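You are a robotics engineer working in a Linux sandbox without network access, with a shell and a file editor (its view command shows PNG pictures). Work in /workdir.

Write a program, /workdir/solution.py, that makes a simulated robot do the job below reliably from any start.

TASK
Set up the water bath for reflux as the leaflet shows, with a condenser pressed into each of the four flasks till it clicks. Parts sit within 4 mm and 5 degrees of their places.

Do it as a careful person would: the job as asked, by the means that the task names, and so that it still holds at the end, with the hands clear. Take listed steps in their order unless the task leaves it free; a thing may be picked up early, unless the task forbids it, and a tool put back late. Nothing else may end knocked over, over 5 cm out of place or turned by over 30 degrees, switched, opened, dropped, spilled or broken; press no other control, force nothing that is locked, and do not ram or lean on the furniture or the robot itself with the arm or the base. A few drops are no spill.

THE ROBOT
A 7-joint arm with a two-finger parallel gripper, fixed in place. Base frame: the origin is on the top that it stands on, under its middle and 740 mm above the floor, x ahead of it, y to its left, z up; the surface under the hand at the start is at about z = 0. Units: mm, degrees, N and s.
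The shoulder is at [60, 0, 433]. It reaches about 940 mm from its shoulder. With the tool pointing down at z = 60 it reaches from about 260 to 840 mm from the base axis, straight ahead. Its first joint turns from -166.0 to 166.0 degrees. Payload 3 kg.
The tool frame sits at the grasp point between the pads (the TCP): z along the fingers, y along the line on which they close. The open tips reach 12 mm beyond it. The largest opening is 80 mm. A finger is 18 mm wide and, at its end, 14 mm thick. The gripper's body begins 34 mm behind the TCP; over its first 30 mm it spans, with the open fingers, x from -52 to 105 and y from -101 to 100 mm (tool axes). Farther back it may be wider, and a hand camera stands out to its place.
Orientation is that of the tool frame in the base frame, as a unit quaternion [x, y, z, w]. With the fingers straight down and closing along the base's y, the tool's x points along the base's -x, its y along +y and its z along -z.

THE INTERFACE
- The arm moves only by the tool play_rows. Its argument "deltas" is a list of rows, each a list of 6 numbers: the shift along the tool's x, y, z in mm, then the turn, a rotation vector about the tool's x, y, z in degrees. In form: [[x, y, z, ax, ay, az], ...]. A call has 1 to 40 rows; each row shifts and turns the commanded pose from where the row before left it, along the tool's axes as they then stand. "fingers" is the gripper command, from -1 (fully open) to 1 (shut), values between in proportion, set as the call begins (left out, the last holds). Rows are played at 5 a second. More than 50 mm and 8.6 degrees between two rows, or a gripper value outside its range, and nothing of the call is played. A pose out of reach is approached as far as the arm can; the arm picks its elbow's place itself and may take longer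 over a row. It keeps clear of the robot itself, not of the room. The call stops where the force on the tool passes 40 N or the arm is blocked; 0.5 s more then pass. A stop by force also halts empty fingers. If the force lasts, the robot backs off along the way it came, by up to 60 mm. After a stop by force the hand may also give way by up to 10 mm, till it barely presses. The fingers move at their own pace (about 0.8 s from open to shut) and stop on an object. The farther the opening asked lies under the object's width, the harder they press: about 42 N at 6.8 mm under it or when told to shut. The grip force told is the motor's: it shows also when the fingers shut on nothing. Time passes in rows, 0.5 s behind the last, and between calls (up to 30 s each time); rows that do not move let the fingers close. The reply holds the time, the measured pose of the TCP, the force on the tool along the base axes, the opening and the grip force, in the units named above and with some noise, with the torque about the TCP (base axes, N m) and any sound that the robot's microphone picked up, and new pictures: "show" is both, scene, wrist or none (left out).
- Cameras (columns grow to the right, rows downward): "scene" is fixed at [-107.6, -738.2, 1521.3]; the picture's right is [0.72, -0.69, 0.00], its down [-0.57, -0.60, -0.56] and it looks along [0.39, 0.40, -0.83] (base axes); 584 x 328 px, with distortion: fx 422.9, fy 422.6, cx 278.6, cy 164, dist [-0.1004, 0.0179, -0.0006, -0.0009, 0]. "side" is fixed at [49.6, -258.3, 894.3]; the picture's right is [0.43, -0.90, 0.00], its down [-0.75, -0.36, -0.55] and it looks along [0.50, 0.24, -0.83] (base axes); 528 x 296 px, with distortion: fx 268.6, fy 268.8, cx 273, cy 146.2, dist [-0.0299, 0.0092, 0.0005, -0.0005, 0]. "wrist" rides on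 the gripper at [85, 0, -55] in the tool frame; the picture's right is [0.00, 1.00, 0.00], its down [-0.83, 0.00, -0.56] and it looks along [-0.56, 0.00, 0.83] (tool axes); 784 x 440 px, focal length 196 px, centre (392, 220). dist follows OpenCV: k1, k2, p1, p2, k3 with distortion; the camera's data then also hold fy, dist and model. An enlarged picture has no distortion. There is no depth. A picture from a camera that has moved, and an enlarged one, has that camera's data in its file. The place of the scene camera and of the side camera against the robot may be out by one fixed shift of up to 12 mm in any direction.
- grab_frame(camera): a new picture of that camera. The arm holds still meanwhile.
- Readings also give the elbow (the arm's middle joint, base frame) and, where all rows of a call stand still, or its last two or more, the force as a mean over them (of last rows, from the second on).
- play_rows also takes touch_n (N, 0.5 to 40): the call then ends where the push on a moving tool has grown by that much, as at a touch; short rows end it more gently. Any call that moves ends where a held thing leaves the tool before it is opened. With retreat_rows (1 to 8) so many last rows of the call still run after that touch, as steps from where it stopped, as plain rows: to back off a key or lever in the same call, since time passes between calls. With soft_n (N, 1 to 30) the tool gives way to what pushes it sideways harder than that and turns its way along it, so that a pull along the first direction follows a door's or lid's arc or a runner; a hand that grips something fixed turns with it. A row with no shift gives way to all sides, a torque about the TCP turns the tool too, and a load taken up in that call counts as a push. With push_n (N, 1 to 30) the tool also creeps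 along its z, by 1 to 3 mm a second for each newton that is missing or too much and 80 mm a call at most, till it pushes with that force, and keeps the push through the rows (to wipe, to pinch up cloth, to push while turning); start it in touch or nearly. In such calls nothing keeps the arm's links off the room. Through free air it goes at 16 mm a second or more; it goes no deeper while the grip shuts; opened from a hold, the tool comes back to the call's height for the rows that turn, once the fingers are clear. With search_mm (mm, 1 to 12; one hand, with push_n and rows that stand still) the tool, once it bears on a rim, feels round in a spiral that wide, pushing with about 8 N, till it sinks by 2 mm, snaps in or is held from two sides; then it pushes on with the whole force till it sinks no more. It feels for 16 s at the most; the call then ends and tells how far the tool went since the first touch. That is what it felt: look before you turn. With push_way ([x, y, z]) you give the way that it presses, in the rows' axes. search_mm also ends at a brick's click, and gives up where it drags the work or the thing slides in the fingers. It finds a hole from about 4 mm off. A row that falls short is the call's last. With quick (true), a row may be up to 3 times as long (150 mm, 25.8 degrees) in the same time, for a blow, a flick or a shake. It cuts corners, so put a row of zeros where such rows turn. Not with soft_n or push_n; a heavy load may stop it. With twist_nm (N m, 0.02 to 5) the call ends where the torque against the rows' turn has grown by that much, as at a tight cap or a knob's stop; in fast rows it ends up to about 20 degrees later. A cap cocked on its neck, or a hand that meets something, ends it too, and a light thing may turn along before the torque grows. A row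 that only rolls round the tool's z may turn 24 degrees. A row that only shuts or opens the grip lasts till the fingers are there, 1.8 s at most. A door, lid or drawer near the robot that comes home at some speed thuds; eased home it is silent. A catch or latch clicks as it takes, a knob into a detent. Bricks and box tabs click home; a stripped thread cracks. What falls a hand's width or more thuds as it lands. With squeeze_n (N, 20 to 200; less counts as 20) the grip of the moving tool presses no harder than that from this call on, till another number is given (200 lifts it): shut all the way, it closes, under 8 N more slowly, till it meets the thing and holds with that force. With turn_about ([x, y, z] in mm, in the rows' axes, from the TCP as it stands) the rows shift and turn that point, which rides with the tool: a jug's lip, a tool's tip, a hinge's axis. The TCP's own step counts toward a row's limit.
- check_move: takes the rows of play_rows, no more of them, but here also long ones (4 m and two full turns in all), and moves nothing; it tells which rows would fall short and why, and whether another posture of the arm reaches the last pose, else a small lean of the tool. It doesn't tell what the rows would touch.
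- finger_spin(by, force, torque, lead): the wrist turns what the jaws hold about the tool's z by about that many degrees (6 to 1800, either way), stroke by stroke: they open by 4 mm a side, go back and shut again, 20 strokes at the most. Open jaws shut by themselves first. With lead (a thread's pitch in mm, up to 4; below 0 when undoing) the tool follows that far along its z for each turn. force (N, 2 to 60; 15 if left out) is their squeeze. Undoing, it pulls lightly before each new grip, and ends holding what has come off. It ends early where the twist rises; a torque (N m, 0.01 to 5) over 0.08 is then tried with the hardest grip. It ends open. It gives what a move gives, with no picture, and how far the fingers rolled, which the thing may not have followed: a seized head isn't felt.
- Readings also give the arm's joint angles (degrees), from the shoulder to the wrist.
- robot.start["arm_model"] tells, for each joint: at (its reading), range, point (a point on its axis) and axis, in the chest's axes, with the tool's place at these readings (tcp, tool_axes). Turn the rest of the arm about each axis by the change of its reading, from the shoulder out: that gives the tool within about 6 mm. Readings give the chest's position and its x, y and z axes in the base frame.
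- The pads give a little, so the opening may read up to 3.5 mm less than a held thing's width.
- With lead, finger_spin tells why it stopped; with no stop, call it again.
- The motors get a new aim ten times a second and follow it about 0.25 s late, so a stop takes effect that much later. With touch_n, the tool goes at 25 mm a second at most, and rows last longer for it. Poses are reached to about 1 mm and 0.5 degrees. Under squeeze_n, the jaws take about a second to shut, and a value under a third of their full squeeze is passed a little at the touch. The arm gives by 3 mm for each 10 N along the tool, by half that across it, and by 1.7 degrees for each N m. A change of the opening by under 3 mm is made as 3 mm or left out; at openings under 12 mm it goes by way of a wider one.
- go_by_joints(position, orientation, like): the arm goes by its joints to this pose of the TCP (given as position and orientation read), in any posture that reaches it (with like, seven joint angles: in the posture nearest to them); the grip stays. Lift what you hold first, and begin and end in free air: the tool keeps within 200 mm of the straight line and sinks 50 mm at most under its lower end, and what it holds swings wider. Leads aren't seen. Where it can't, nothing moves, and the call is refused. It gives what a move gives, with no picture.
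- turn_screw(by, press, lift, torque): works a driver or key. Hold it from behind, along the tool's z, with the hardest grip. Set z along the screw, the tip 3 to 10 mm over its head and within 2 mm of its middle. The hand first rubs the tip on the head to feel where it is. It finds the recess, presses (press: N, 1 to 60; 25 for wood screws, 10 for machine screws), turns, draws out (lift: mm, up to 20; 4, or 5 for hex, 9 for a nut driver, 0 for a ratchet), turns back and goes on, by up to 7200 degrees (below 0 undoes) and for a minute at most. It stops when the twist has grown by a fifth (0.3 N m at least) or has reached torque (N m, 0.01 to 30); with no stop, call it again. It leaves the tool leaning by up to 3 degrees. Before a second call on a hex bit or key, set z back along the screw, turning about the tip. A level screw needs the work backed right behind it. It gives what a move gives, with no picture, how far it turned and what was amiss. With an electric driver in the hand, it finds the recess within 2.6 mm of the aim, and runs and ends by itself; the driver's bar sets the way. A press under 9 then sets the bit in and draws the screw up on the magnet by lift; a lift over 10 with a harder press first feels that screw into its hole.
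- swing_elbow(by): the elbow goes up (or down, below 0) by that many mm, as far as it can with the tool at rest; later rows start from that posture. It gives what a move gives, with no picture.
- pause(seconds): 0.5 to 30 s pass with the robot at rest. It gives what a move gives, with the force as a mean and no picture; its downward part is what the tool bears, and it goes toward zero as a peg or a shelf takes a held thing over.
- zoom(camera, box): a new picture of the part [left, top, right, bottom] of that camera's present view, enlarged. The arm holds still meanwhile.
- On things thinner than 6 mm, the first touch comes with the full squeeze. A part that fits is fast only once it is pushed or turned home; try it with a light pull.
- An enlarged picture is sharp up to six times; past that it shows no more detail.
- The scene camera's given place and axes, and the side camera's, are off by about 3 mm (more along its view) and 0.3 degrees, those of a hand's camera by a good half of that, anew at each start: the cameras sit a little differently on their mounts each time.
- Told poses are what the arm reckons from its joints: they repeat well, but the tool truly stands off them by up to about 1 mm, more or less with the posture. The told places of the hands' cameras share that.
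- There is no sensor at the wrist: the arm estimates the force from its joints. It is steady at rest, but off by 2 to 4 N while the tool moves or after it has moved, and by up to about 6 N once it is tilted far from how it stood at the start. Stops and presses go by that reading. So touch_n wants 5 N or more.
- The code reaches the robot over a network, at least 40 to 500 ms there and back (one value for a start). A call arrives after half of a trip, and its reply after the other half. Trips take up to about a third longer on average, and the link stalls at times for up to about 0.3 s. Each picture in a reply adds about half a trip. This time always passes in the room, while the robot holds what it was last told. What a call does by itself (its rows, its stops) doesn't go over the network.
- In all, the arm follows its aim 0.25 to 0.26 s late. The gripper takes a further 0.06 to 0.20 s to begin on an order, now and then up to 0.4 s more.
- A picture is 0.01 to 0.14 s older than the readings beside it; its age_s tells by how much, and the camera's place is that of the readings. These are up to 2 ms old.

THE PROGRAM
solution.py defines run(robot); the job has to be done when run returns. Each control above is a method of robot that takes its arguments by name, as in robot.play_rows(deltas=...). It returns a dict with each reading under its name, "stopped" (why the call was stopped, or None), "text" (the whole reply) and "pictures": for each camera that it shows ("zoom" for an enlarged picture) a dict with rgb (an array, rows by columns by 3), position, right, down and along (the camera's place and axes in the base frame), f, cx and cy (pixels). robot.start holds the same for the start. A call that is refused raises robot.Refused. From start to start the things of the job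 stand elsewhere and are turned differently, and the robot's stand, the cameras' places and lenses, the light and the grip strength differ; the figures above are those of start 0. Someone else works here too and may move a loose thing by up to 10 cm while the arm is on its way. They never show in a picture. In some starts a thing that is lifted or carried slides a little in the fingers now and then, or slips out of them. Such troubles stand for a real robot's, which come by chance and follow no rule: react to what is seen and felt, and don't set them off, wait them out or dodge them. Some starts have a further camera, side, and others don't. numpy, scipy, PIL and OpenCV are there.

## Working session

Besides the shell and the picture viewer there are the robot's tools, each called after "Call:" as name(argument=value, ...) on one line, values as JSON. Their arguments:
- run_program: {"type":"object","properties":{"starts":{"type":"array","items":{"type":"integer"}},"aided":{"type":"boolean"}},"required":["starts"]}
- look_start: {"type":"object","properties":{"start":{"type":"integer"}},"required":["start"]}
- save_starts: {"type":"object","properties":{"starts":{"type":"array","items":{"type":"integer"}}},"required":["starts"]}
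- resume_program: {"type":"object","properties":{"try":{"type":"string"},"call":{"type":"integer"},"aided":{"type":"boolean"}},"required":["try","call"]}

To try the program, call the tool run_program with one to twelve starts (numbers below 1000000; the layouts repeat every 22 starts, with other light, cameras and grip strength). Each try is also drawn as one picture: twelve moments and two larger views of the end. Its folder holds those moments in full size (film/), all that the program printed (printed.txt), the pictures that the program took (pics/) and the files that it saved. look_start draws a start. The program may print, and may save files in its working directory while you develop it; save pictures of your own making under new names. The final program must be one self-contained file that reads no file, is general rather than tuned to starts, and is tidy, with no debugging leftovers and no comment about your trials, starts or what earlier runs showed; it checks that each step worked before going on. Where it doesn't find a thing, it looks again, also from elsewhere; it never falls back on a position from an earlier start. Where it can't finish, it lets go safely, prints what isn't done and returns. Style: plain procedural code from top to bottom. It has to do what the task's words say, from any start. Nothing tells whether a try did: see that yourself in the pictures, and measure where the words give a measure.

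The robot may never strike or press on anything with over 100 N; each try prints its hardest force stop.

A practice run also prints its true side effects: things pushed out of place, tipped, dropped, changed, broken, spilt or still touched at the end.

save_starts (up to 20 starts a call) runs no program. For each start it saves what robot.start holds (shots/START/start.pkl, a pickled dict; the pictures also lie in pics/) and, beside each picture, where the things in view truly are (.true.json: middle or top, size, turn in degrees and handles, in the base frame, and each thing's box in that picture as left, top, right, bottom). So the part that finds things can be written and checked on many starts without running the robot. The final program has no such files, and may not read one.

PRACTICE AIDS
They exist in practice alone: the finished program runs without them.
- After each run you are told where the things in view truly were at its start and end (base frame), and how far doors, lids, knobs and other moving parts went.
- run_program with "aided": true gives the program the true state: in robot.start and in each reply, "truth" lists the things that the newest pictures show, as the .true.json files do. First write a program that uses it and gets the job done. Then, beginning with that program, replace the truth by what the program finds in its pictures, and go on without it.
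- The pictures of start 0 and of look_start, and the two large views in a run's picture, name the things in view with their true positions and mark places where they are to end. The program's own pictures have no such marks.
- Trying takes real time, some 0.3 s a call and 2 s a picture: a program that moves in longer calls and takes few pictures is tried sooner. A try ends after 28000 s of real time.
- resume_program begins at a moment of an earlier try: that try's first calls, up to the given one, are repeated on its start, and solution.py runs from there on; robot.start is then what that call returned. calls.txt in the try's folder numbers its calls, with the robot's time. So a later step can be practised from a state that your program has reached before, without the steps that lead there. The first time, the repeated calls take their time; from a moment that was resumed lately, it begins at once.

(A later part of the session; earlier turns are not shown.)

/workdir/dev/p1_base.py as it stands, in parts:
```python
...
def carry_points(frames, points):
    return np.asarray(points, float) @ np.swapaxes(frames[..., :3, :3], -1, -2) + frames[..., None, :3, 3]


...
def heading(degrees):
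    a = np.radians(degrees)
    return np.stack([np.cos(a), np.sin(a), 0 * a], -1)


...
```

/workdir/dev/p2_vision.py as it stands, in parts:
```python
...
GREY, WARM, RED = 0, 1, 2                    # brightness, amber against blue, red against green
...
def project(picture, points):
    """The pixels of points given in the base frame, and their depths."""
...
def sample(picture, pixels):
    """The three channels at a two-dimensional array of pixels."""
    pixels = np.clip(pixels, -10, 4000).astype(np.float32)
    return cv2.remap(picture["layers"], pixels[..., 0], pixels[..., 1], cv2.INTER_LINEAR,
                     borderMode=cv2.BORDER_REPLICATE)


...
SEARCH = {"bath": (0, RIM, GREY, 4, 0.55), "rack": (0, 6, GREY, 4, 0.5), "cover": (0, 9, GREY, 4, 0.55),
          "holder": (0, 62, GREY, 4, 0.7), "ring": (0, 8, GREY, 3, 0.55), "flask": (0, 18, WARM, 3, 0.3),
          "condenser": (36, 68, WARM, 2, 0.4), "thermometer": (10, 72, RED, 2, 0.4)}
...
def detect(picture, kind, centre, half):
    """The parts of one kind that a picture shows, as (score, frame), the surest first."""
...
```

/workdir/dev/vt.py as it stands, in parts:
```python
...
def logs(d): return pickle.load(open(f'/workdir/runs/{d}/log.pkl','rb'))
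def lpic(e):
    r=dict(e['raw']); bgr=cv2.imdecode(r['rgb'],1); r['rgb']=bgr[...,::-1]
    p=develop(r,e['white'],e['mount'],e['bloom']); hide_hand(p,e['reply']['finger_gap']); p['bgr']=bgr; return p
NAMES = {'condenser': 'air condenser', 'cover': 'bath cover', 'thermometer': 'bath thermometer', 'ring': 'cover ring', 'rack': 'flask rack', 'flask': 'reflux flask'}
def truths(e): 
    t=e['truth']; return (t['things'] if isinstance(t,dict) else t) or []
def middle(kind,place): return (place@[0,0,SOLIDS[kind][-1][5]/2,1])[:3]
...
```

View /workdir/start0/pics/000_scene.png

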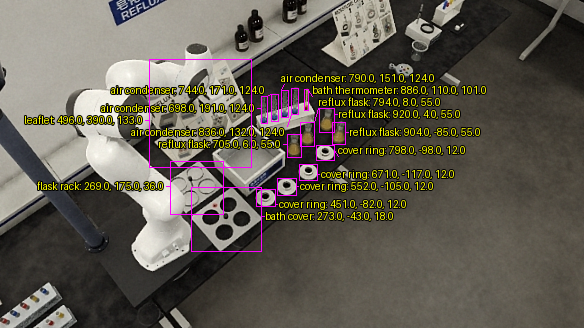

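```bash
cd /workdir; cut -c1-230 runs/014_start22/log.txt | head -120; ls runs/014_start22; tail -30 runs/014_start22/calls.txt | cut -c1-200
```

```text
 22   31s bath [511.2, 80.1, 0.0] 0.08 agree=0.91 blue=0.1 mount=[0.22, -1.47, -4.38] bloom=0.52
 25   39s stock ho0 ra1 co1 fl0 ri1
 28   45s stock ho1 ra1 co1 fl3 ri4
 31   49s stock ho1 ra1 co1 fl3 ri4
 34   54s stock ho1 ra1 co1 fl4 ri4
 37   59s stock ho1 ra1 co1 fl4 ri4
 37   59s plan grip=[40.0, -7.0, 62.0, 0.0] cost=22.46 want=[40.0, -42.0, 0.0, 159.0, 0.0, 70.0, -0.0]
 41   68s hover rack true[268, 175, 36] tilt0 err[1.2, 1.8, 0.0] yawerr -0.2 lean 0.0 moved[-0.3, 1.7, 0.0] score=0.47 shown=0.99
 44   73s grip rack true[268, 175, 36] tilt0 err[1.2, 1.8, 0.0] yawerr -0.2 lean 0.0 gap 15.5 F[1.0, 1.0, -1.0] lag[-0.0, 0.5, 0.4]
 47   79s hand rack true[509, 78, 162] tilt0 err[1.8, 1.0, -1.7] yawerr 0.3 lean 0.2 moved[0.3, -0.0, -1.8] score=0.62 shown=0.81
 49   80s entry rack true[510, 79, 152] tilt0 err[0.9, 0.9, -0.3] yawerr 0.2 lean 0.3 togoal[-0.3, 0.0, 89.7] gap 15.5 F[1.0, 1.0, -3.0] lag[0.2, -0.3, 0.2]
 52   87s down rack true[511, 80, 62] tilt0 err[0.8, 0.6, -0.1] yawerr 1.2 lean 0.2 togoal[0.6, 0.6, -0.1] gap 15.5 F[-1.0, 0.0, -4.0] lag[0.0, 0.0, 0.0] text=TOUCH
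 55   90s after rack true[511, 80, 62] tilt0 err[2.1, 0.7, 0.0] yawerr 0.3 lean 0.0 moved[1.3, 0.0, 0.0] togoal[1.9, 0.6, 0.0] score=0.4 shown=1.0
 59   95s stock ho1 ra0 co1 fl4 ri4
 59   95s plan grip=[16.0, 0.0, 93.0, 0.0] cost=13.11 want=[1.0, 19.0, 0.0, 99.0, 0.0, 63.0, -15.0]
 63  100s hover flask true[705, 7, 55] tilt0 err[-0.1, -0.7, 0.0] lean 0.0 moved[-0.5, -0.5, 0.0] score=0.6 shown=1.0
 66  105s grip flask true[705, 7, 55] tilt0 err[-0.1, -0.8, -0.1] lean 0.0 gap 28.7 F[0.0, 0.0, 0.0] lag[-0.3, -0.4, -0.5]
 69  109s hand flask true[556, 125, 181] tilt0 err[0.4, -0.0, -1.6] lean 1.0 moved[0.8, 0.7, -0.8] score=0.67 shown=0.66
 71  112s entry flask true[555, 125, 107] tilt0 err[-0.3, -0.4, -0.2] lean 0.1 togoal[-0.5, 0.4, 21.8] gap 28.7 F[0.0, 0.0, -1.0] lag[-0.2, 0.2, -0.3]
 74  115s down flask true[556, 125, 85] tilt0 err[-0.4, -1.1, -0.2] lean 0.1 togoal[0.4, -0.3, -0.2] gap 28.7 F[-1.0, 0.0, 0.0] lag[0.0, 0.0, 0.0] text=TOUCH
 77  118s after flask true[556, 125, 85] tilt0 err[-3.2, -5.1, 0.0] lean 0.0 moved[-2.7, -3.9, 0.0] togoal[-2.3, -4.2, 0.0] score=0.58 shown=1.0
 81  124s stock ho1 ra0 co1 fl3 ri4
 81  124s plan grip=[61.0, 0.0, 93.0, 0.0] cost=12.93 want=[1.0, 37.0, 0.0, 70.0, 0.0, 73.0, -60.0]
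 85  130s hover flask true[794, 8, 55] tilt0 err[0.6, -0.5, 0.0] lean 0.0 moved[-0.3, -0.9, 0.0] score=0.59 shown=1.0
 88  135s grip flask true[794, 8, 55] tilt0 err[0.6, -0.5, 0.1] lean 0.0 gap 28.7 F[1.0, -0.0, 1.0] lag[-0.2, -0.2, -0.6]
 91  140s hand flask true[555, 37, 180] tilt0 err[0.4, -0.2, -1.1] lean 1.1 moved[0.6, 0.6, -0.9] score=0.61 shown=0.64
 93  142s entry flask true[556, 37, 107] tilt0 err[0.1, -1.1, 0.2] lean 0.3 togoal[0.6, -0.4, 22.2] gap 28.7 F[-2.0, -0.0, 0.0] lag[0.5, 0.1, -0.4]
 96  146s down flask true[555, 36, 85] tilt0 err[0.1, -0.1, -0.1] lean 0.2 togoal[-0.1, -0.1, -0.1] gap 28.7 F[1.0, 0.0, 1.0] lag[0.0, 0.0, 0.0] text=TOUCH
 99  148s after flask true[555, 36, 85] tilt0 err[0.5, -0.6, 0.0] lean 0.0 moved[0.3, -0.7, 0.0] togoal[0.3, -0.8, 0.0] score=0.64 shown=1.0
103  155s stock ho1 ra0 co1 fl2 ri4
103  155s plan grip=[3.0, 19.0, 93.0, 5.0] cost=33.98 want=[-8.0, 52.0, 2.0, 50.0, 1.0, 59.0, -10.0]
107  161s hover flask true[904, -84, 55] tilt0 err[-0.0, -0.3, 0.0] lean 0.0 moved[-0.5, 0.2, 0.0] score=0.75 shown=1.0
110  166s grip flask true[904, -84, 55] tilt0 err[-0.0, -0.2, -0.1] lean 0.1 gap 28.1 F[-0.0, -0.0, 1.0] lag[-0.9, -0.3, -0.2]
113  172s hand flask true[468, 124, 179] tilt0 err[-0.1, -0.0, -1.3] lean 0.2 moved[-0.1, -0.5, -0.9] score=0.76 shown=0.76
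115  174s entry flask true[466, 123, 108] tilt0 err[0.6, 0.6, -1.0] lean 0.1 togoal[-0.6, -0.5, 22.0] gap 28.1 F[-0.0, 1.0, -1.0] lag[-0.1, -0.4, -0.9]
118  178s down flask true[467, 124, 85] tilt0 err[0.5, 0.7, -0.5] lean 0.3 togoal[0.4, 0.9, -0.5] gap 28.1 F[-0.0, 2.0, -0.0] lag[0.0, 0.0, 0.0] text=TOUCH
121  181s after flask true[467, 124, 85] tilt0 err[-1.3, -2.5, 0.0] lean 0.0 moved[-1.8, -3.4, 0.0] togoal[-1.4, -2.5, 0.0] score=0.5 shown=1.0
125  188s stock ho1 ra0 co1 fl1 ri4
125  188s plan grip=[27.0, 30.0, 93.0, 0.0] cost=43.4 want=[-9.0, 52.0, 13.0, 55.0, 7.0, 48.0, -34.0]
129  195s hover flask true[920, 5, 55] tilt0 err[0.7, -0.3, 0.0] lean 0.0 moved[-0.3, -0.2, 0.0] score=0.79 shown=1.0
132  200s grip flask true[920, 5, 55] tilt0 err[0.5, -0.1, 0.3] lean 0.2 gap 27.9 F[0.0, 0.0, 2.0] lag[-0.3, 0.0, -0.3]
135  207s hand flask true[467, 36, 180] tilt0 err[0.3, -0.2, -2.9] lean 0.5 moved[0.4, 0.2, -2.6] score=0.7 shown=0.6
137  209s entry flask true[467, 36, 107] tilt0 err[-0.1, 0.3, -0.3] lean 0.4 togoal[-0.3, -0.0, 21.7] gap 27.9 F[1.0, 0.0, -0.0] lag[-0.6, -0.1, -0.8]
140  213s down flask true[467, 36, 85] tilt0 err[1.1, -0.3, -0.3] lean 0.1 togoal[0.9, -0.3, -0.3] gap 27.9 F[0.0, -0.0, 0.0] lag[0.0, 0.0, 0.0] text=TOUCH
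143  215s after flask true[467, 36, 85] tilt0 err[0.4, -2.0, 0.0] lean 0.0 moved[-0.8, -1.7, 0.0] togoal[0.1, -2.0, 0.0] score=0.73 shown=0.78
147  225s stock ho1 ra0 co1 fl0 ri4
147  225s plan grip=[4.0, -14.0, 26.0, 0.0] cost=36.49 want=[-44.0, -44.0, 30.0, 158.0, 14.0, 75.0, -33.0]
151  234s hover cover true[273, -43, 18] tilt0 err[0.8, 0.6, -0.0] yawerr -0.1 lean 0.0 moved[-1.1, 0.4, 0.0] score=0.82 shown=0.87
154  240s grip cover true[273, -43, 18] tilt0 err[0.8, 0.6, -0.0] yawerr -0.1 lean 0.0 gap 19.6 F[-0.0, 1.0, -1.0] lag[0.0, -0.1, -0.0]
157  246s hand cover true[510, 80, 176] tilt0 err[1.1, 0.3, -0.6] yawerr -0.1 lean 0.1 moved[-0.1, 0.2, -1.1] score=0.95 shown=0.76
159  248s entry cover true[511, 80, 135] tilt0 err[0.7, 0.3, 0.3] yawerr 0.2 lean 0.2 togoal[0.4, 0.2, 18.3] gap 19.6 F[1.0, 1.0, -5.0] lag[0.3, 0.3, -1.0]
162  251s down cover true[510, 80, 117] tilt0 err[1.2, -0.2, 0.3] yawerr 0.1 lean 0.2 togoal[-0.1, -0.3, 0.3] gap 19.6 F[0.0, 1.0, -4.0] lag[0.0, 0.0, 0.0] text=TOUCH
165  254s after cover true[511, 80, 117] tilt0 err[-0.1, -0.1, -0.0] yawerr -0.1 lean 0.0 moved[-0.2, 0.1, 0.0] togoal[-0.3, -0.2, 0.0] score=0.88 shown=0.86
169  260s stock ho1 ra0 co0 fl0 ri4
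169  260s plan grip=[78.0, 0.0, 23.0, 0.0] cost=28.21 want=[-12.0, -4.0, 0.0, 131.0, 0.0, 54.0, -90.0]
173  265s hover ring true[552, -105, 12] tilt0 err[0.8, -0.1, -0.5] lean 0.0 moved[-0.3, -0.3, 0.0] score=0.81 shown=1.0
176  271s grip ring true[552, -105, 12] tilt0 err[0.8, -0.1, -0.6] lean 0.0 gap 42.3 F[1.0, 0.0, 1.0] lag[-0.5, 0.1, -0.3]
179  275s hand ring true[554, 124, 168] tilt0 err[1.3, -0.7, -0.5] lean 0.9 moved[0.8, -0.6, -3.4] score=0.73 shown=0.85
181  277s entry ring true[555, 123, 163] tilt0 err[0.5, 0.3, 2.3] lean 0.1 togoal[0.4, -0.8, 50.3] gap 42.0 F[1.0, -0.0, -0.0] lag[-0.4, -0.5, 0.4]
184  282s down ring true[555, 124, 115] tilt0 err[0.6, 0.5, 2.1] lean 0.1 togoal[0.5, 0.4, 2.1] gap 42.0 F[1.0, -1.0, -0.0] lag[0.0, 0.0, 0.0] text=TOUCH
187  285s after ring true[555, 124, 115] tilt0 err[1.4, -0.1, -0.0] lean 0.0 moved[0.8, -0.6, 0.0] togoal[1.3, -0.2, 0.0] score=0.77 shown=0.76
191  290s stock ho1 ra0 co0 fl0 ri3
191  290s plan grip=[124.0, 0.0, 23.0, 0.0] cost=28.21 want=[-11.0, 15.0, 0.0, 105.0, 0.0, 60.0, -135.0]
195  296s hover ring true[671, -116, 12] tilt0 err[1.2, -0.3, -0.5] lean 0.0 moved[-0.6, 0.3, 0.0] score=1.0 shown=1.0
198  301s grip ring true[671, -116, 12] tilt0 err[1.3, -0.3, -0.5] lean 0.0 gap 42.0 F[-0.0, -0.0, 1.0] lag[-0.3, -0.0, -0.6]
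201  305s hand ring true[555, 36, 166] tilt0 err[1.2, -0.8, 3.4] lean 0.6 moved[1.1, -0.5, -1.8] score=0.46 shown=0.84
203  306s entry ring true[554, 37, 159] tilt0 err[0.5, -1.0, 6.1] lean 0.2 togoal[-0.7, -0.1, 50.1] gap 41.7 F[1.0, 1.0, -0.0] lag[-0.9, -0.4, -0.1]
206  311s down ring true[555, 36, 115] tilt0 err[1.1, -0.1, 5.2] lean 0.2 togoal[0.9, -0.2, 5.2] gap 41.7 F[-0.0, 1.0, 1.0] lag[0.0, 0.0, 0.0] text=TOUCH
208  313s hand ring true[555, 37, 165] tilt0 err[1.3, -1.3, 4.0] lean 0.2 moved[0.9, -0.3, -2.1] score=0.44 shown=0.85
210  314s entry ring true[555, 37, 160] tilt0 err[0.6, -0.9, 5.5] lean 0.2 togoal[0.4, 0.0, 50.5] gap 41.7 F[1.0, -0.0, -0.0] lag[-0.4, 0.1, 0.2]
213  319s down ring true[555, 37, 115] tilt0 err[1.0, -0.5, 5.2] lean 0.2 togoal[0.8, 0.4, 5.2] gap 41.7 F[0.0, 0.0, 1.0] lag[0.0, 0.0, 0.0] text=TOUCH
215  321s hand ring true[555, 37, 166] tilt1 err[1.5, -1.0, 3.8] lean 0.5 moved[1.4, -0.7, -1.7] score=0.41 shown=0.85
217  322s entry ring true[555, 37, 159] tilt1 err[0.6, -1.1, 6.0] lean 0.5 togoal[0.3, -0.3, 50.0] gap 41.7 F[0.0, 1.0, -0.0] lag[-0.5, -0.1, 0.1]
220  326s down ring true[555, 37, 115] tilt0 err[0.3, -0.3, 5.4] lean 0.3 togoal[0.1, 0.5, 5.4] gap 41.7 F[0.0, 1.0, -0.0] lag[0.0, 0.0, 0.0] text=TOUCH
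221  328s TROUBLE text=it does not go into its place
227  336s stock ho1 ra0 co0 fl0 ri3
227  336s plan grip=[154.0, 0.0, 20.0, 0.0] cost=27.57 want=[4.0, -6.0, -0.0, 131.0, 0.0, 54.0, -150.0]
231  341s hover ring true[554, 37, 115] tilt0 err[5.6, -1.3, 5.4] lean 0.3 moved[2.1, 2.2, -0.0] score=0.45 shown=0.78
234  346s grip ring true[554, 37, 115] tilt0 err[5.6, -1.4, 5.3] lean 0.2 gap 43.2 F[-0.0, 1.0, 1.0] lag[-0.2, -0.4, -0.3]
237  349s hand ring true[550, 38, 166] tilt0 err[2.2, -0.3, 0.0] lean 1.8 moved[-2.0, 1.6, -6.3] score=0.69 shown=0.82
239  350s entry ring true[551, 39, 159] tilt0 err[5.0, -2.6, 6.1] lean 0.2 togoal[0.7, 0.2, 50.1] gap 43.2 F[1.0, 0.0, 1.0] lag[-0.2, 0.1, 0.4]
242  355s down ring true[552, 38, 115] tilt0 err[4.1, -2.3, 5.3] lean 0.1 togoal[0.9, -0.5, 5.3] gap 43.2 F[2.0, -3.0, 1.0] lag[0.0, 0.0, 0.0] text=TOUCH
244  357s hand ring true[551, 38, 166] tilt2 err[1.8, -0.2, -0.8] lean 3.0 moved[-2.1, 1.6, -6.3] score=0.69 shown=0.82
246  358s entry ring true[551, 38, 160] tilt2 err[4.4, -2.1, 5.2] lean 0.6 togoal[0.1, -0.4, 50.2] gap 43.2 F[-0.0, 1.0, -0.0] lag[-1.1, 0.2, -0.3]
249  363s down ring true[552, 38, 115] tilt0 err[4.0, -2.3, 5.1] lean 0.4 togoal[0.7, -0.5, 5.1] gap 43.2 F[1.0, 1.0, 2.0] lag[0.0, 0.0, 0.0] text=TOUCH
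251  364s hand ring true[551, 39, 166] tilt1 err[1.9, -0.8, -0.4] lean 2.4 moved[-2.0, 1.6, -6.1] score=0.72 shown=0.82
253  366s entry ring true[552, 38, 160] tilt1 err[4.5, -2.2, 5.7] lean 0.4 togoal[1.2, -0.4, 50.7] gap 43.2 F[0.0, 1.0, 0.0] lag[0.1, 0.4, 0.4]
256  370s down ring true[552, 38, 115] tilt0 err[4.2, -2.0, 5.1] lean 0.5 togoal[1.0, -0.2, 5.1] gap 43.2 F[3.0, -0.0, 0.0] lag[0.0, 0.0, 0.0] text=TOUCH
257  372s TROUBLE text=it does not go into its place
263  379s stock ho1 ra0 co0 fl0 ri3
263  379s plan grip=[154.0, 0.0, 20.0, 0.0] cost=27.79 want=[4.0, -6.0, 0.0, 131.0, 0.0, 54.0, -150.0]
267  383s hover ring true[556, 35, 118] tilt7 err[0.6, 0.3, 2.1] lean 0.5 moved[-0.4, 0.7, -0.0] score=0.63 shown=0.8
270  389s grip ring true[556, 35, 118] tilt7 err[0.4, 0.1, 2.0] lean 0.5 gap 43.2 F[-0.0, 0.0, 0.0] lag[-0.3, -0.6, -0.1]
273  391s hand ring true[555, 36, 170] tilt7 err[-0.2, 0.0, -2.0] lean 6.1 moved[0.3, 0.5, -4.1] score=0.67 shown=0.82
275  393s entry ring true[556, 36, 163] tilt7 err[-0.0, 0.2, 2.0] lean 0.3 togoal[0.7, 0.1, 50.0] gap 43.2 F[-1.0, 0.0, -0.0] lag[-0.4, -0.4, 0.3]
278  397s down ring true[555, 37, 118] tilt6 err[0.5, -0.5, 2.5] lean 0.3 togoal[0.2, 0.3, 5.5] gap 43.2 F[-1.0, 0.0, 1.0] lag[0.0, 0.0, 0.0] text=TOUCH
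280  399s hand ring true[555, 36, 170] tilt6 err[0.3, 0.9, -2.2] lean 4.9 moved[0.2, 0.5, -3.7] score=0.68 shown=0.82
282  400s entry ring true[556, 36, 164] tilt6 err[-0.2, 0.5, 1.9] lean 0.3 togoal[0.5, 0.3, 50.9] gap 43.2 F[1.0, -1.0, 1.0] lag[0.1, 0.2, 0.6]
285  405s down ring true[555, 36, 118] tilt5 err[0.2, -0.0, 2.1] lean 0.3 togoal[-0.1, -0.2, 5.1] gap 43.2 F[0.0, 1.0, -1.0] lag[0.0, 0.0, 0.0] text=TOUCH
287  407s hand ring true[554, 36, 169] tilt5 err[0.6, 0.6, -1.5] lean 4.6 moved[0.3, 0.4, -3.8] score=0.67 shown=0.82
289  408s entry ring true[556, 36, 163] tilt5 err[0.0, -0.1, 2.3] lean 0.3 togoal[0.7, -0.3, 50.3] gap 43.2 F[1.0, 0.0, 0.0] lag[-0.2, -0.1, -0.2]
292  413s down ring true[555, 36, 118] tilt5 err[0.4, 0.4, 2.2] lean 0.3 togoal[0.1, 0.2, 5.2] gap 43.2 F[1.0, 0.0, 0.0] lag[0.0, 0.0, 0.0] text=TOUCH
293  415s TROUBLE text=it does not go into its place
299  422s stock ho1 ra0 co0 fl0 ri3
299  422s plan grip=[139.0, 0.0, 20.0, 0.0] cost=27.71 want=[4.0, -6.0, 0.0, 132.0, 0.0, 54.0, -135.0]
303  427s hover ring true[552, 37, 115] tilt0 err[2.6, -0.7, 5.2] lean 0.3 moved[-1.5, 1.7, -0.0] score=0.45 shown=0.8
306  433s grip ring true[552, 37, 115] tilt0 err[2.6, -0.7, 5.2] lean 0.3 gap 42.5 F[1.0, 0.0, 0.0] lag[0.9, -0.7, 0.1]
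309  435s hand ring true[554, 37, 165] tilt0 err[1.8, -0.8, 4.1] lean 0.3 moved[-0.0, 0.6, -1.3] score=0.46 shown=0.82
311  436s entry ring true[553, 38, 159] tilt0 err[2.2, -1.7, 6.2] lean 0.3 togoal[-0.0, 0.1, 50.2] gap 42.5 F[0.0, 1.0, 0.0] lag[0.8, -0.6, -0.1]
314  442s down ring true[553, 39, 115] tilt0 err[2.0, -2.3, 5.3] lean 0.5 togoal[-0.4, 0.6, 5.3] gap 42.3 F[0.0, 1.0, 1.0] lag[0.0, 0.0, 0.0] text=TOUCH
316  443s hand ring true[553, 38, 165] tilt0 err[1.5, -0.8, 3.8] lean 0.5 moved[-0.0, 0.5, -1.7] score=0.47 shown=0.82
318  445s entry ring true[554, 38, 160] tilt0 err[1.5, -1.5, 5.4] lean 0.3 togoal[0.3, 0.3, 50.4] gap 42.3 F[-0.0, 1.0, -1.0] lag[-0.3, 0.2, 0.2]
321  449s down ring true[553, 38, 115] tilt0 err[1.9, -1.5, 5.1] lean 0.3 togoal[-0.3, 0.3, 5.1] gap 42.3 F[-1.0, 0.0, 0.0] lag[0.0, 0.0, 0.0] text=TOUCH
323  451s hand ring true[553, 38, 165] tilt0 err[2.1, -1.3, 4.2] lean 0.3 moved[-0.1, 0.5, -1.5] score=0.5 shown=0.82
325  452s entry ring true[553, 38, 159] tilt1 err[2.2, -1.6, 5.9] lean 0.6 togoal[-0.2, 0.2, 49.9] gap 42.3 F[1.0, 0.0, 0.0] lag[0.1, -0.0, -0.2]
328  457s down ring true[554, 38, 115] tilt0 err[1.7, -1.8, 5.2] lean 0.3 togoal[0.5, -0.0, 5.2] gap 42.3 F[-0.0, 0.0, 1.0] lag[0.0, 0.0, 0.0] text=TOUCH
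329  459s TROUBLE text=it does not go into its place
calls.txt
film
film.png
log.pkl
log.txt
pics
printed.txt
solution.py
303 427.3 s zoom
304 428.7 s play_rows
305 430.9 s play_rows
306 432.6 s play_rows
307 433.5 s play_rows
308 434.9 s play_rows
309 435.0 s zoom
310 436.2 s play_rows
311 436.3 s zoom
312 440.3 s play_rows
313 441.5 s play_rows
314 441.6 s zoom
315 443.4 s play_rows
316 443.5 s zoom
317 444.7 s play_rows
318 444.8 s zoom
319 448.0 s play_rows
320 449.1 s play_rows
321 449.2 s zoom
322 451.1 s play_rows
323 451.1 s zoom
324 452.4 s play_rows
325 452.4 s zoom
326 455.5 s play_rows
327 456.7 s play_rows
328 456.8 s zoom
329 458.6 s play_rows
330 459.6 s play_rows
331 461.1 s play_rows
332 463.2 s play_rows
```

```bash
cd /workdir; cat > /tmp/a.py <<'E'
exec(open('/workdir/dev/vt.py').read())
L=logs('013_start5')
for e in L:
    if e['label'] in('press','down') and e['part']['kind']=='condenser':
        print({k:v for k,v in e['reply'].items() if k not in('truth','text')}); print(e['reply']['text'][:900]); print()
        if e['label']=='press': break
E
python3 /tmp/a.py; grep -h "stop:\|TROUBLE\|heard" runs/014*/log.txt | cut -c1-200 | sed 's/[0-9.]\+//g' | sort | uniq -c; cat dev/g5.py
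```

```text
{'stopped': "stopped in row 7: the force on the tool changed by as much as was asked; the commanded pose now lies on the row's line, as far along as the tool got", 'time': 442.6, 'position': [554.0, 122.3, 276.4], 'orientation': [0.99, -0.14, 0.001, 0.0], 'contact_force': [-0.2, -1.3, 2.4], 'moment': [0.06, 0.21, 0.2], 'finger_gap': 20.0, 'gripper_force': 21.7, 'joint angles': [11.3, 7.1, 2.6, 135.2, -0.7, 37.7, -149.5], 'elbow': [178.1, 27.0, 736.0], "joints allow a turn about the tool's z of": [270.0, -60.0], 'chest position': [0.1, -0.1, 433.0], 'chest axes': [[1.0, 0.0, 0.0], [0.0, 1.0, 0.0], [0.0, 0.0, 1.0]], 'stopped in row 7': "the force on the tool changed by as much as was asked; the commanded pose now lies on the row's line, as far along as the tool got"}
time: 442.6
position: [554.0, 122.3, 276.4]
orientation: [0.99, -0.14, 0.001, 0.0]
contact_force: [-0.2, -1.3, 2.4]
moment: [0.06, 0.21, 0.2]
finger_gap: 20.0
gripper_force: 21.7
joint angles: [11.3, 7.1, 2.6, 135.2, -0.7, 37.7, -149.5]
elbow: [178.1, 27.0, 736.0]
joints allow a turn about the tool's z of: [270.0, -60.0]
chest position: [0.1, -0.1, 433.0]
chest axes: [[1.0, 0.0, 0.0], [0.0, 1.0, 0.0], [0.0, 0.0, 1.0]]
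stopped in row 7: the force on the tool changed by as much as was asked; the commanded pose now lies on the row's line, as far along as the tool got

{'stopped': None, 'time': 446.3, 'position': [555.7, 122.9, 275.1], 'orientation': [0.99, -0.14, 0.007, -0.003], 'contact_force': [-0.9, -1.7, 30.0], 'mean force': [-1.29, -1.55, 27.14], 'moment': [0.16, 0.19, 0.2], 'finger_gap': 20.0, 'gripper_force': 22.3, 'joint angles': [11.2, 7.3, 2.7, 135.4, -0.6, 36.5, -149.5], 'elbow': [179.1, 28.0, 736.0], "joints allow a turn about the tool's z of": [270.0, -60.0], 'chest position': [-0.1, -0.1, 433.0], 'chest axes': [[1.0, 0.0, 0.0005], [0.0, 1.0, 0.0001], [-0.0005, -0.0001, 1.0]], 'heard': 'snap'}
time: 446.3
position: [555.7, 122.9, 275.1]
orientation: [0.99, -0.14, 0.007, -0.003]
contact_force: [-0.9, -1.7, 30.0]
mean force: [-1.29, -1.55, 27.14]
moment: [0.16, 0.19, 0.2]
finger_gap: 20.0
gripper_force: 22.3
joint angles: [11.2, 7.3, 2.7, 135.4, -0.6, 36.5, -149.5]
elbow: [179.1, 28.0, 736.0]
joints allow a turn about the tool's z of: [270.0, -60.0]
chest position: [-0.1, -0.1, 433.0]
chest axes: [[1.0, 0.0, 0.0005], [0.0, 1.0, 0.0001], [-0.0005, -0.0001, 1.0]]
heard: snap

      1     s TROUBLE text=it does not go into its place
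      1     s TROUBLE text=it is not where it was
      4    s TROUBLE text=it does not go into its place
      5    s TROUBLE text=none was found
      4   s TROUBLE text=it does not go into its place
      5   s TROUBLE text=it is not where it was
      4   s TROUBLE text=it is out of reach
      3   s TROUBLE text=none was found
exec(open('/workdir/dev/vt.py').read())
import time
# detection scores on the logged stock pictures
R={}
for d in sorted(glob.glob('/workdir/runs/01[134]_*/log.pkl')):
    r=d.split('/')[-2]
    for e in [e for e in logs(r) if e['label']=='stock'][:9:2]:
        p=lpic(e)
        for kind in ('rack','cover','flask','ring','holder'):
            S=dict(SEARCH); SEARCH[kind]=SEARCH[kind][:4]+(0.1,)
            found=detect(p,kind,e['centre'],e['half']); SEARCH.update(S)
            if kind=='holder':
                for s,pl in found:
                    t=nearest(e,'condenser',pl@level_frame(-105,0,36)); d=np.linalg.norm(middle('condenser',pl@level_frame(-105,0,36))-t['centre']) if t else 99
                    R.setdefault(kind,[[],[],[]])[int(d>8)].append((round(s,2),round(d,1)) if d<=8 else round(s,2))
                continue
            T=[t for t in truths(e) if t['name']==NAMES[kind] and t['foot_top_z'][0]<2]
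            for s,pl in found:
                d=min([np.linalg.norm(middle(kind,pl)-t['centre']) for t in T]+[99])
                R.setdefault(kind,[[],[],[]])[int(d>6)].append(round(s,2))
            for t in T:
                c=np.array(t['centre'],float); px=project(p,c[None])[0]
                if np.abs(c[:2]-e['centre'][:2]).max()<150 and in_view(p,px)[0] and not any(np.linalg.norm(middle(kind,pl)-c)<6 for s,pl in found): R.setdefault(kind,[[],[],[]])[2].append((r[4:],e['n']))
for k,(a,b,c) in R.items():
    print(k,'true',len(a),np.array(sorted(a)[:14]).tolist(),'\n   false',len(b),np.array(sorted(b)[::-1][:14]).tolist(),'\n   missed',c)
```

```bash
cd /workdir; cat > dev/g6.py <<'E'
exec(open('/workdir/dev/vt.py').read())
A=[[],[]]
for d in sorted(glob.glob('/workdir/runs/01[134]_*/log.pkl')):
    r=d.split('/')[-2]
    LL=logs(r)
    print(r,sorted({(e['part']['kind'],round(e['reply']['gripper_force'])) for e in LL if e['label']=='grip'}))
    for e in [e for e in LL if e['label']=='stock'][:9]:
        p=lpic(e); kind='flask'
        SEARCH[kind]=SEARCH[kind][:4]+(0.25,)
        T=[t for t in truths(e) if t['name']==NAMES[kind] and t['foot_top_z'][0]<2]
        for s,pl in detect(p,kind,e['centre'],e['half']):
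            dd=min([np.linalg.norm(middle(kind,pl)-t['centre']) for t in T]+[99])
            pts=carry_points(pl,22*heading(np.arange(0,360,15.))+[0,0,17])
            w=sample(p,project(p,pts)[0][None])[0,:,WARM]
            A[int(dd>6)].append((round(s,2),round(float(np.percentile(w,30)),2),round(dd)))
print('true',sorted(A[0])[:25]); print('true amber',sorted(a[1] for a in A[0])[:20],len(A[0])); print('false',sorted(A[1])[::-1][:30])
E
python3 dev/g6.py 2>&1 | sed 's/np.float64//g'
```

```text
011_start5 [('cover', 22), ('flask', 22), ('flask', 23), ('rack', 22), ('ring', 22)]
013_start5 [('condenser', 22), ('thermometer', 22)]
014_start22 [('cover', 29), ('flask', 29), ('rack', 30), ('ring', 28), ('ring', 29)]
014_start23 [('flask', 34), ('rack', 34), ('rack', 35)]
014_start32 [('rack', 31)]
014_start33 [('rack', 42)]
014_start35 [('rack', 35)]
014_start40 [('cover', 27), ('flask', 27), ('rack', 27), ('ring', 26), ('ring', 27), ('thermometer', 27)]
true [((0.31), -0.01, 4), ((0.34), 0.1, 6), ((0.41), 0.12, 5), ((0.45), 0.16, 5), ((0.46), 0.14, 4), ((0.57), 0.05, 1), ((0.59), 0.02, 1), ((0.6), 0.07, 1), ((0.6), 0.17, 2), ((0.62), -0.05, 1), ((0.65), 0.02, 1), ((0.66), 0.01, 2), ((0.66), 0.12, 3), ((0.68), 0.03, 1), ((0.68), 0.08, 0), ((0.69), 0.05, 0), ((0.69), 0.06, 0), ((0.71), 0.02, 1), ((0.72), 0.09, 2), ((0.72), 0.1, 1), ((0.75), 0.07, 3), ((0.75), 0.08, 1), ((0.75), 0.09, 2), ((0.77), 0.12, 2), ((0.77), 0.15, 2)]
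true amber [-0.05, -0.01, 0.01, 0.02, 0.02, 0.02, 0.03, 0.04, 0.05, 0.05, 0.06, 0.07, 0.07, 0.07, 0.08, 0.08, 0.09, 0.09, 0.09, 0.1] 90
false [((0.54), 0.02, 99), ((0.47), 0.04, 99), ((0.46), 0.13, 99), ((0.43), 0.03, 99), ((0.42), -0.0, 99), ((0.41), 0.08, 99), ((0.41), -0.04, 99), ((0.4), -0.01, 99), ((0.38), -0.0, 99), ((0.38), -0.02, 99), ((0.37), -0.02, 99), ((0.37), -0.02, 99), ((0.36), -0.05, 99), ((0.35), -0.0, 99), ((0.35), -0.02, 99), ((0.35), -0.03, 99), ((0.34), 0.25, 8), ((0.34), 0.15, 7), ((0.34), -0.0, 99), ((0.34), -0.01, 99), ((0.34), -0.03, 99), ((0.33), -0.0, 99), ((0.33), -0.0, 99), ((0.32), 0.1, 99), ((0.32), -0.04, 11), ((0.31), 0.11, 9), ((0.31), 0.03, 99), ((0.31), -0.01, 99), ((0.31), -0.05, 99), ((0.31), -0.07, 99)]
```

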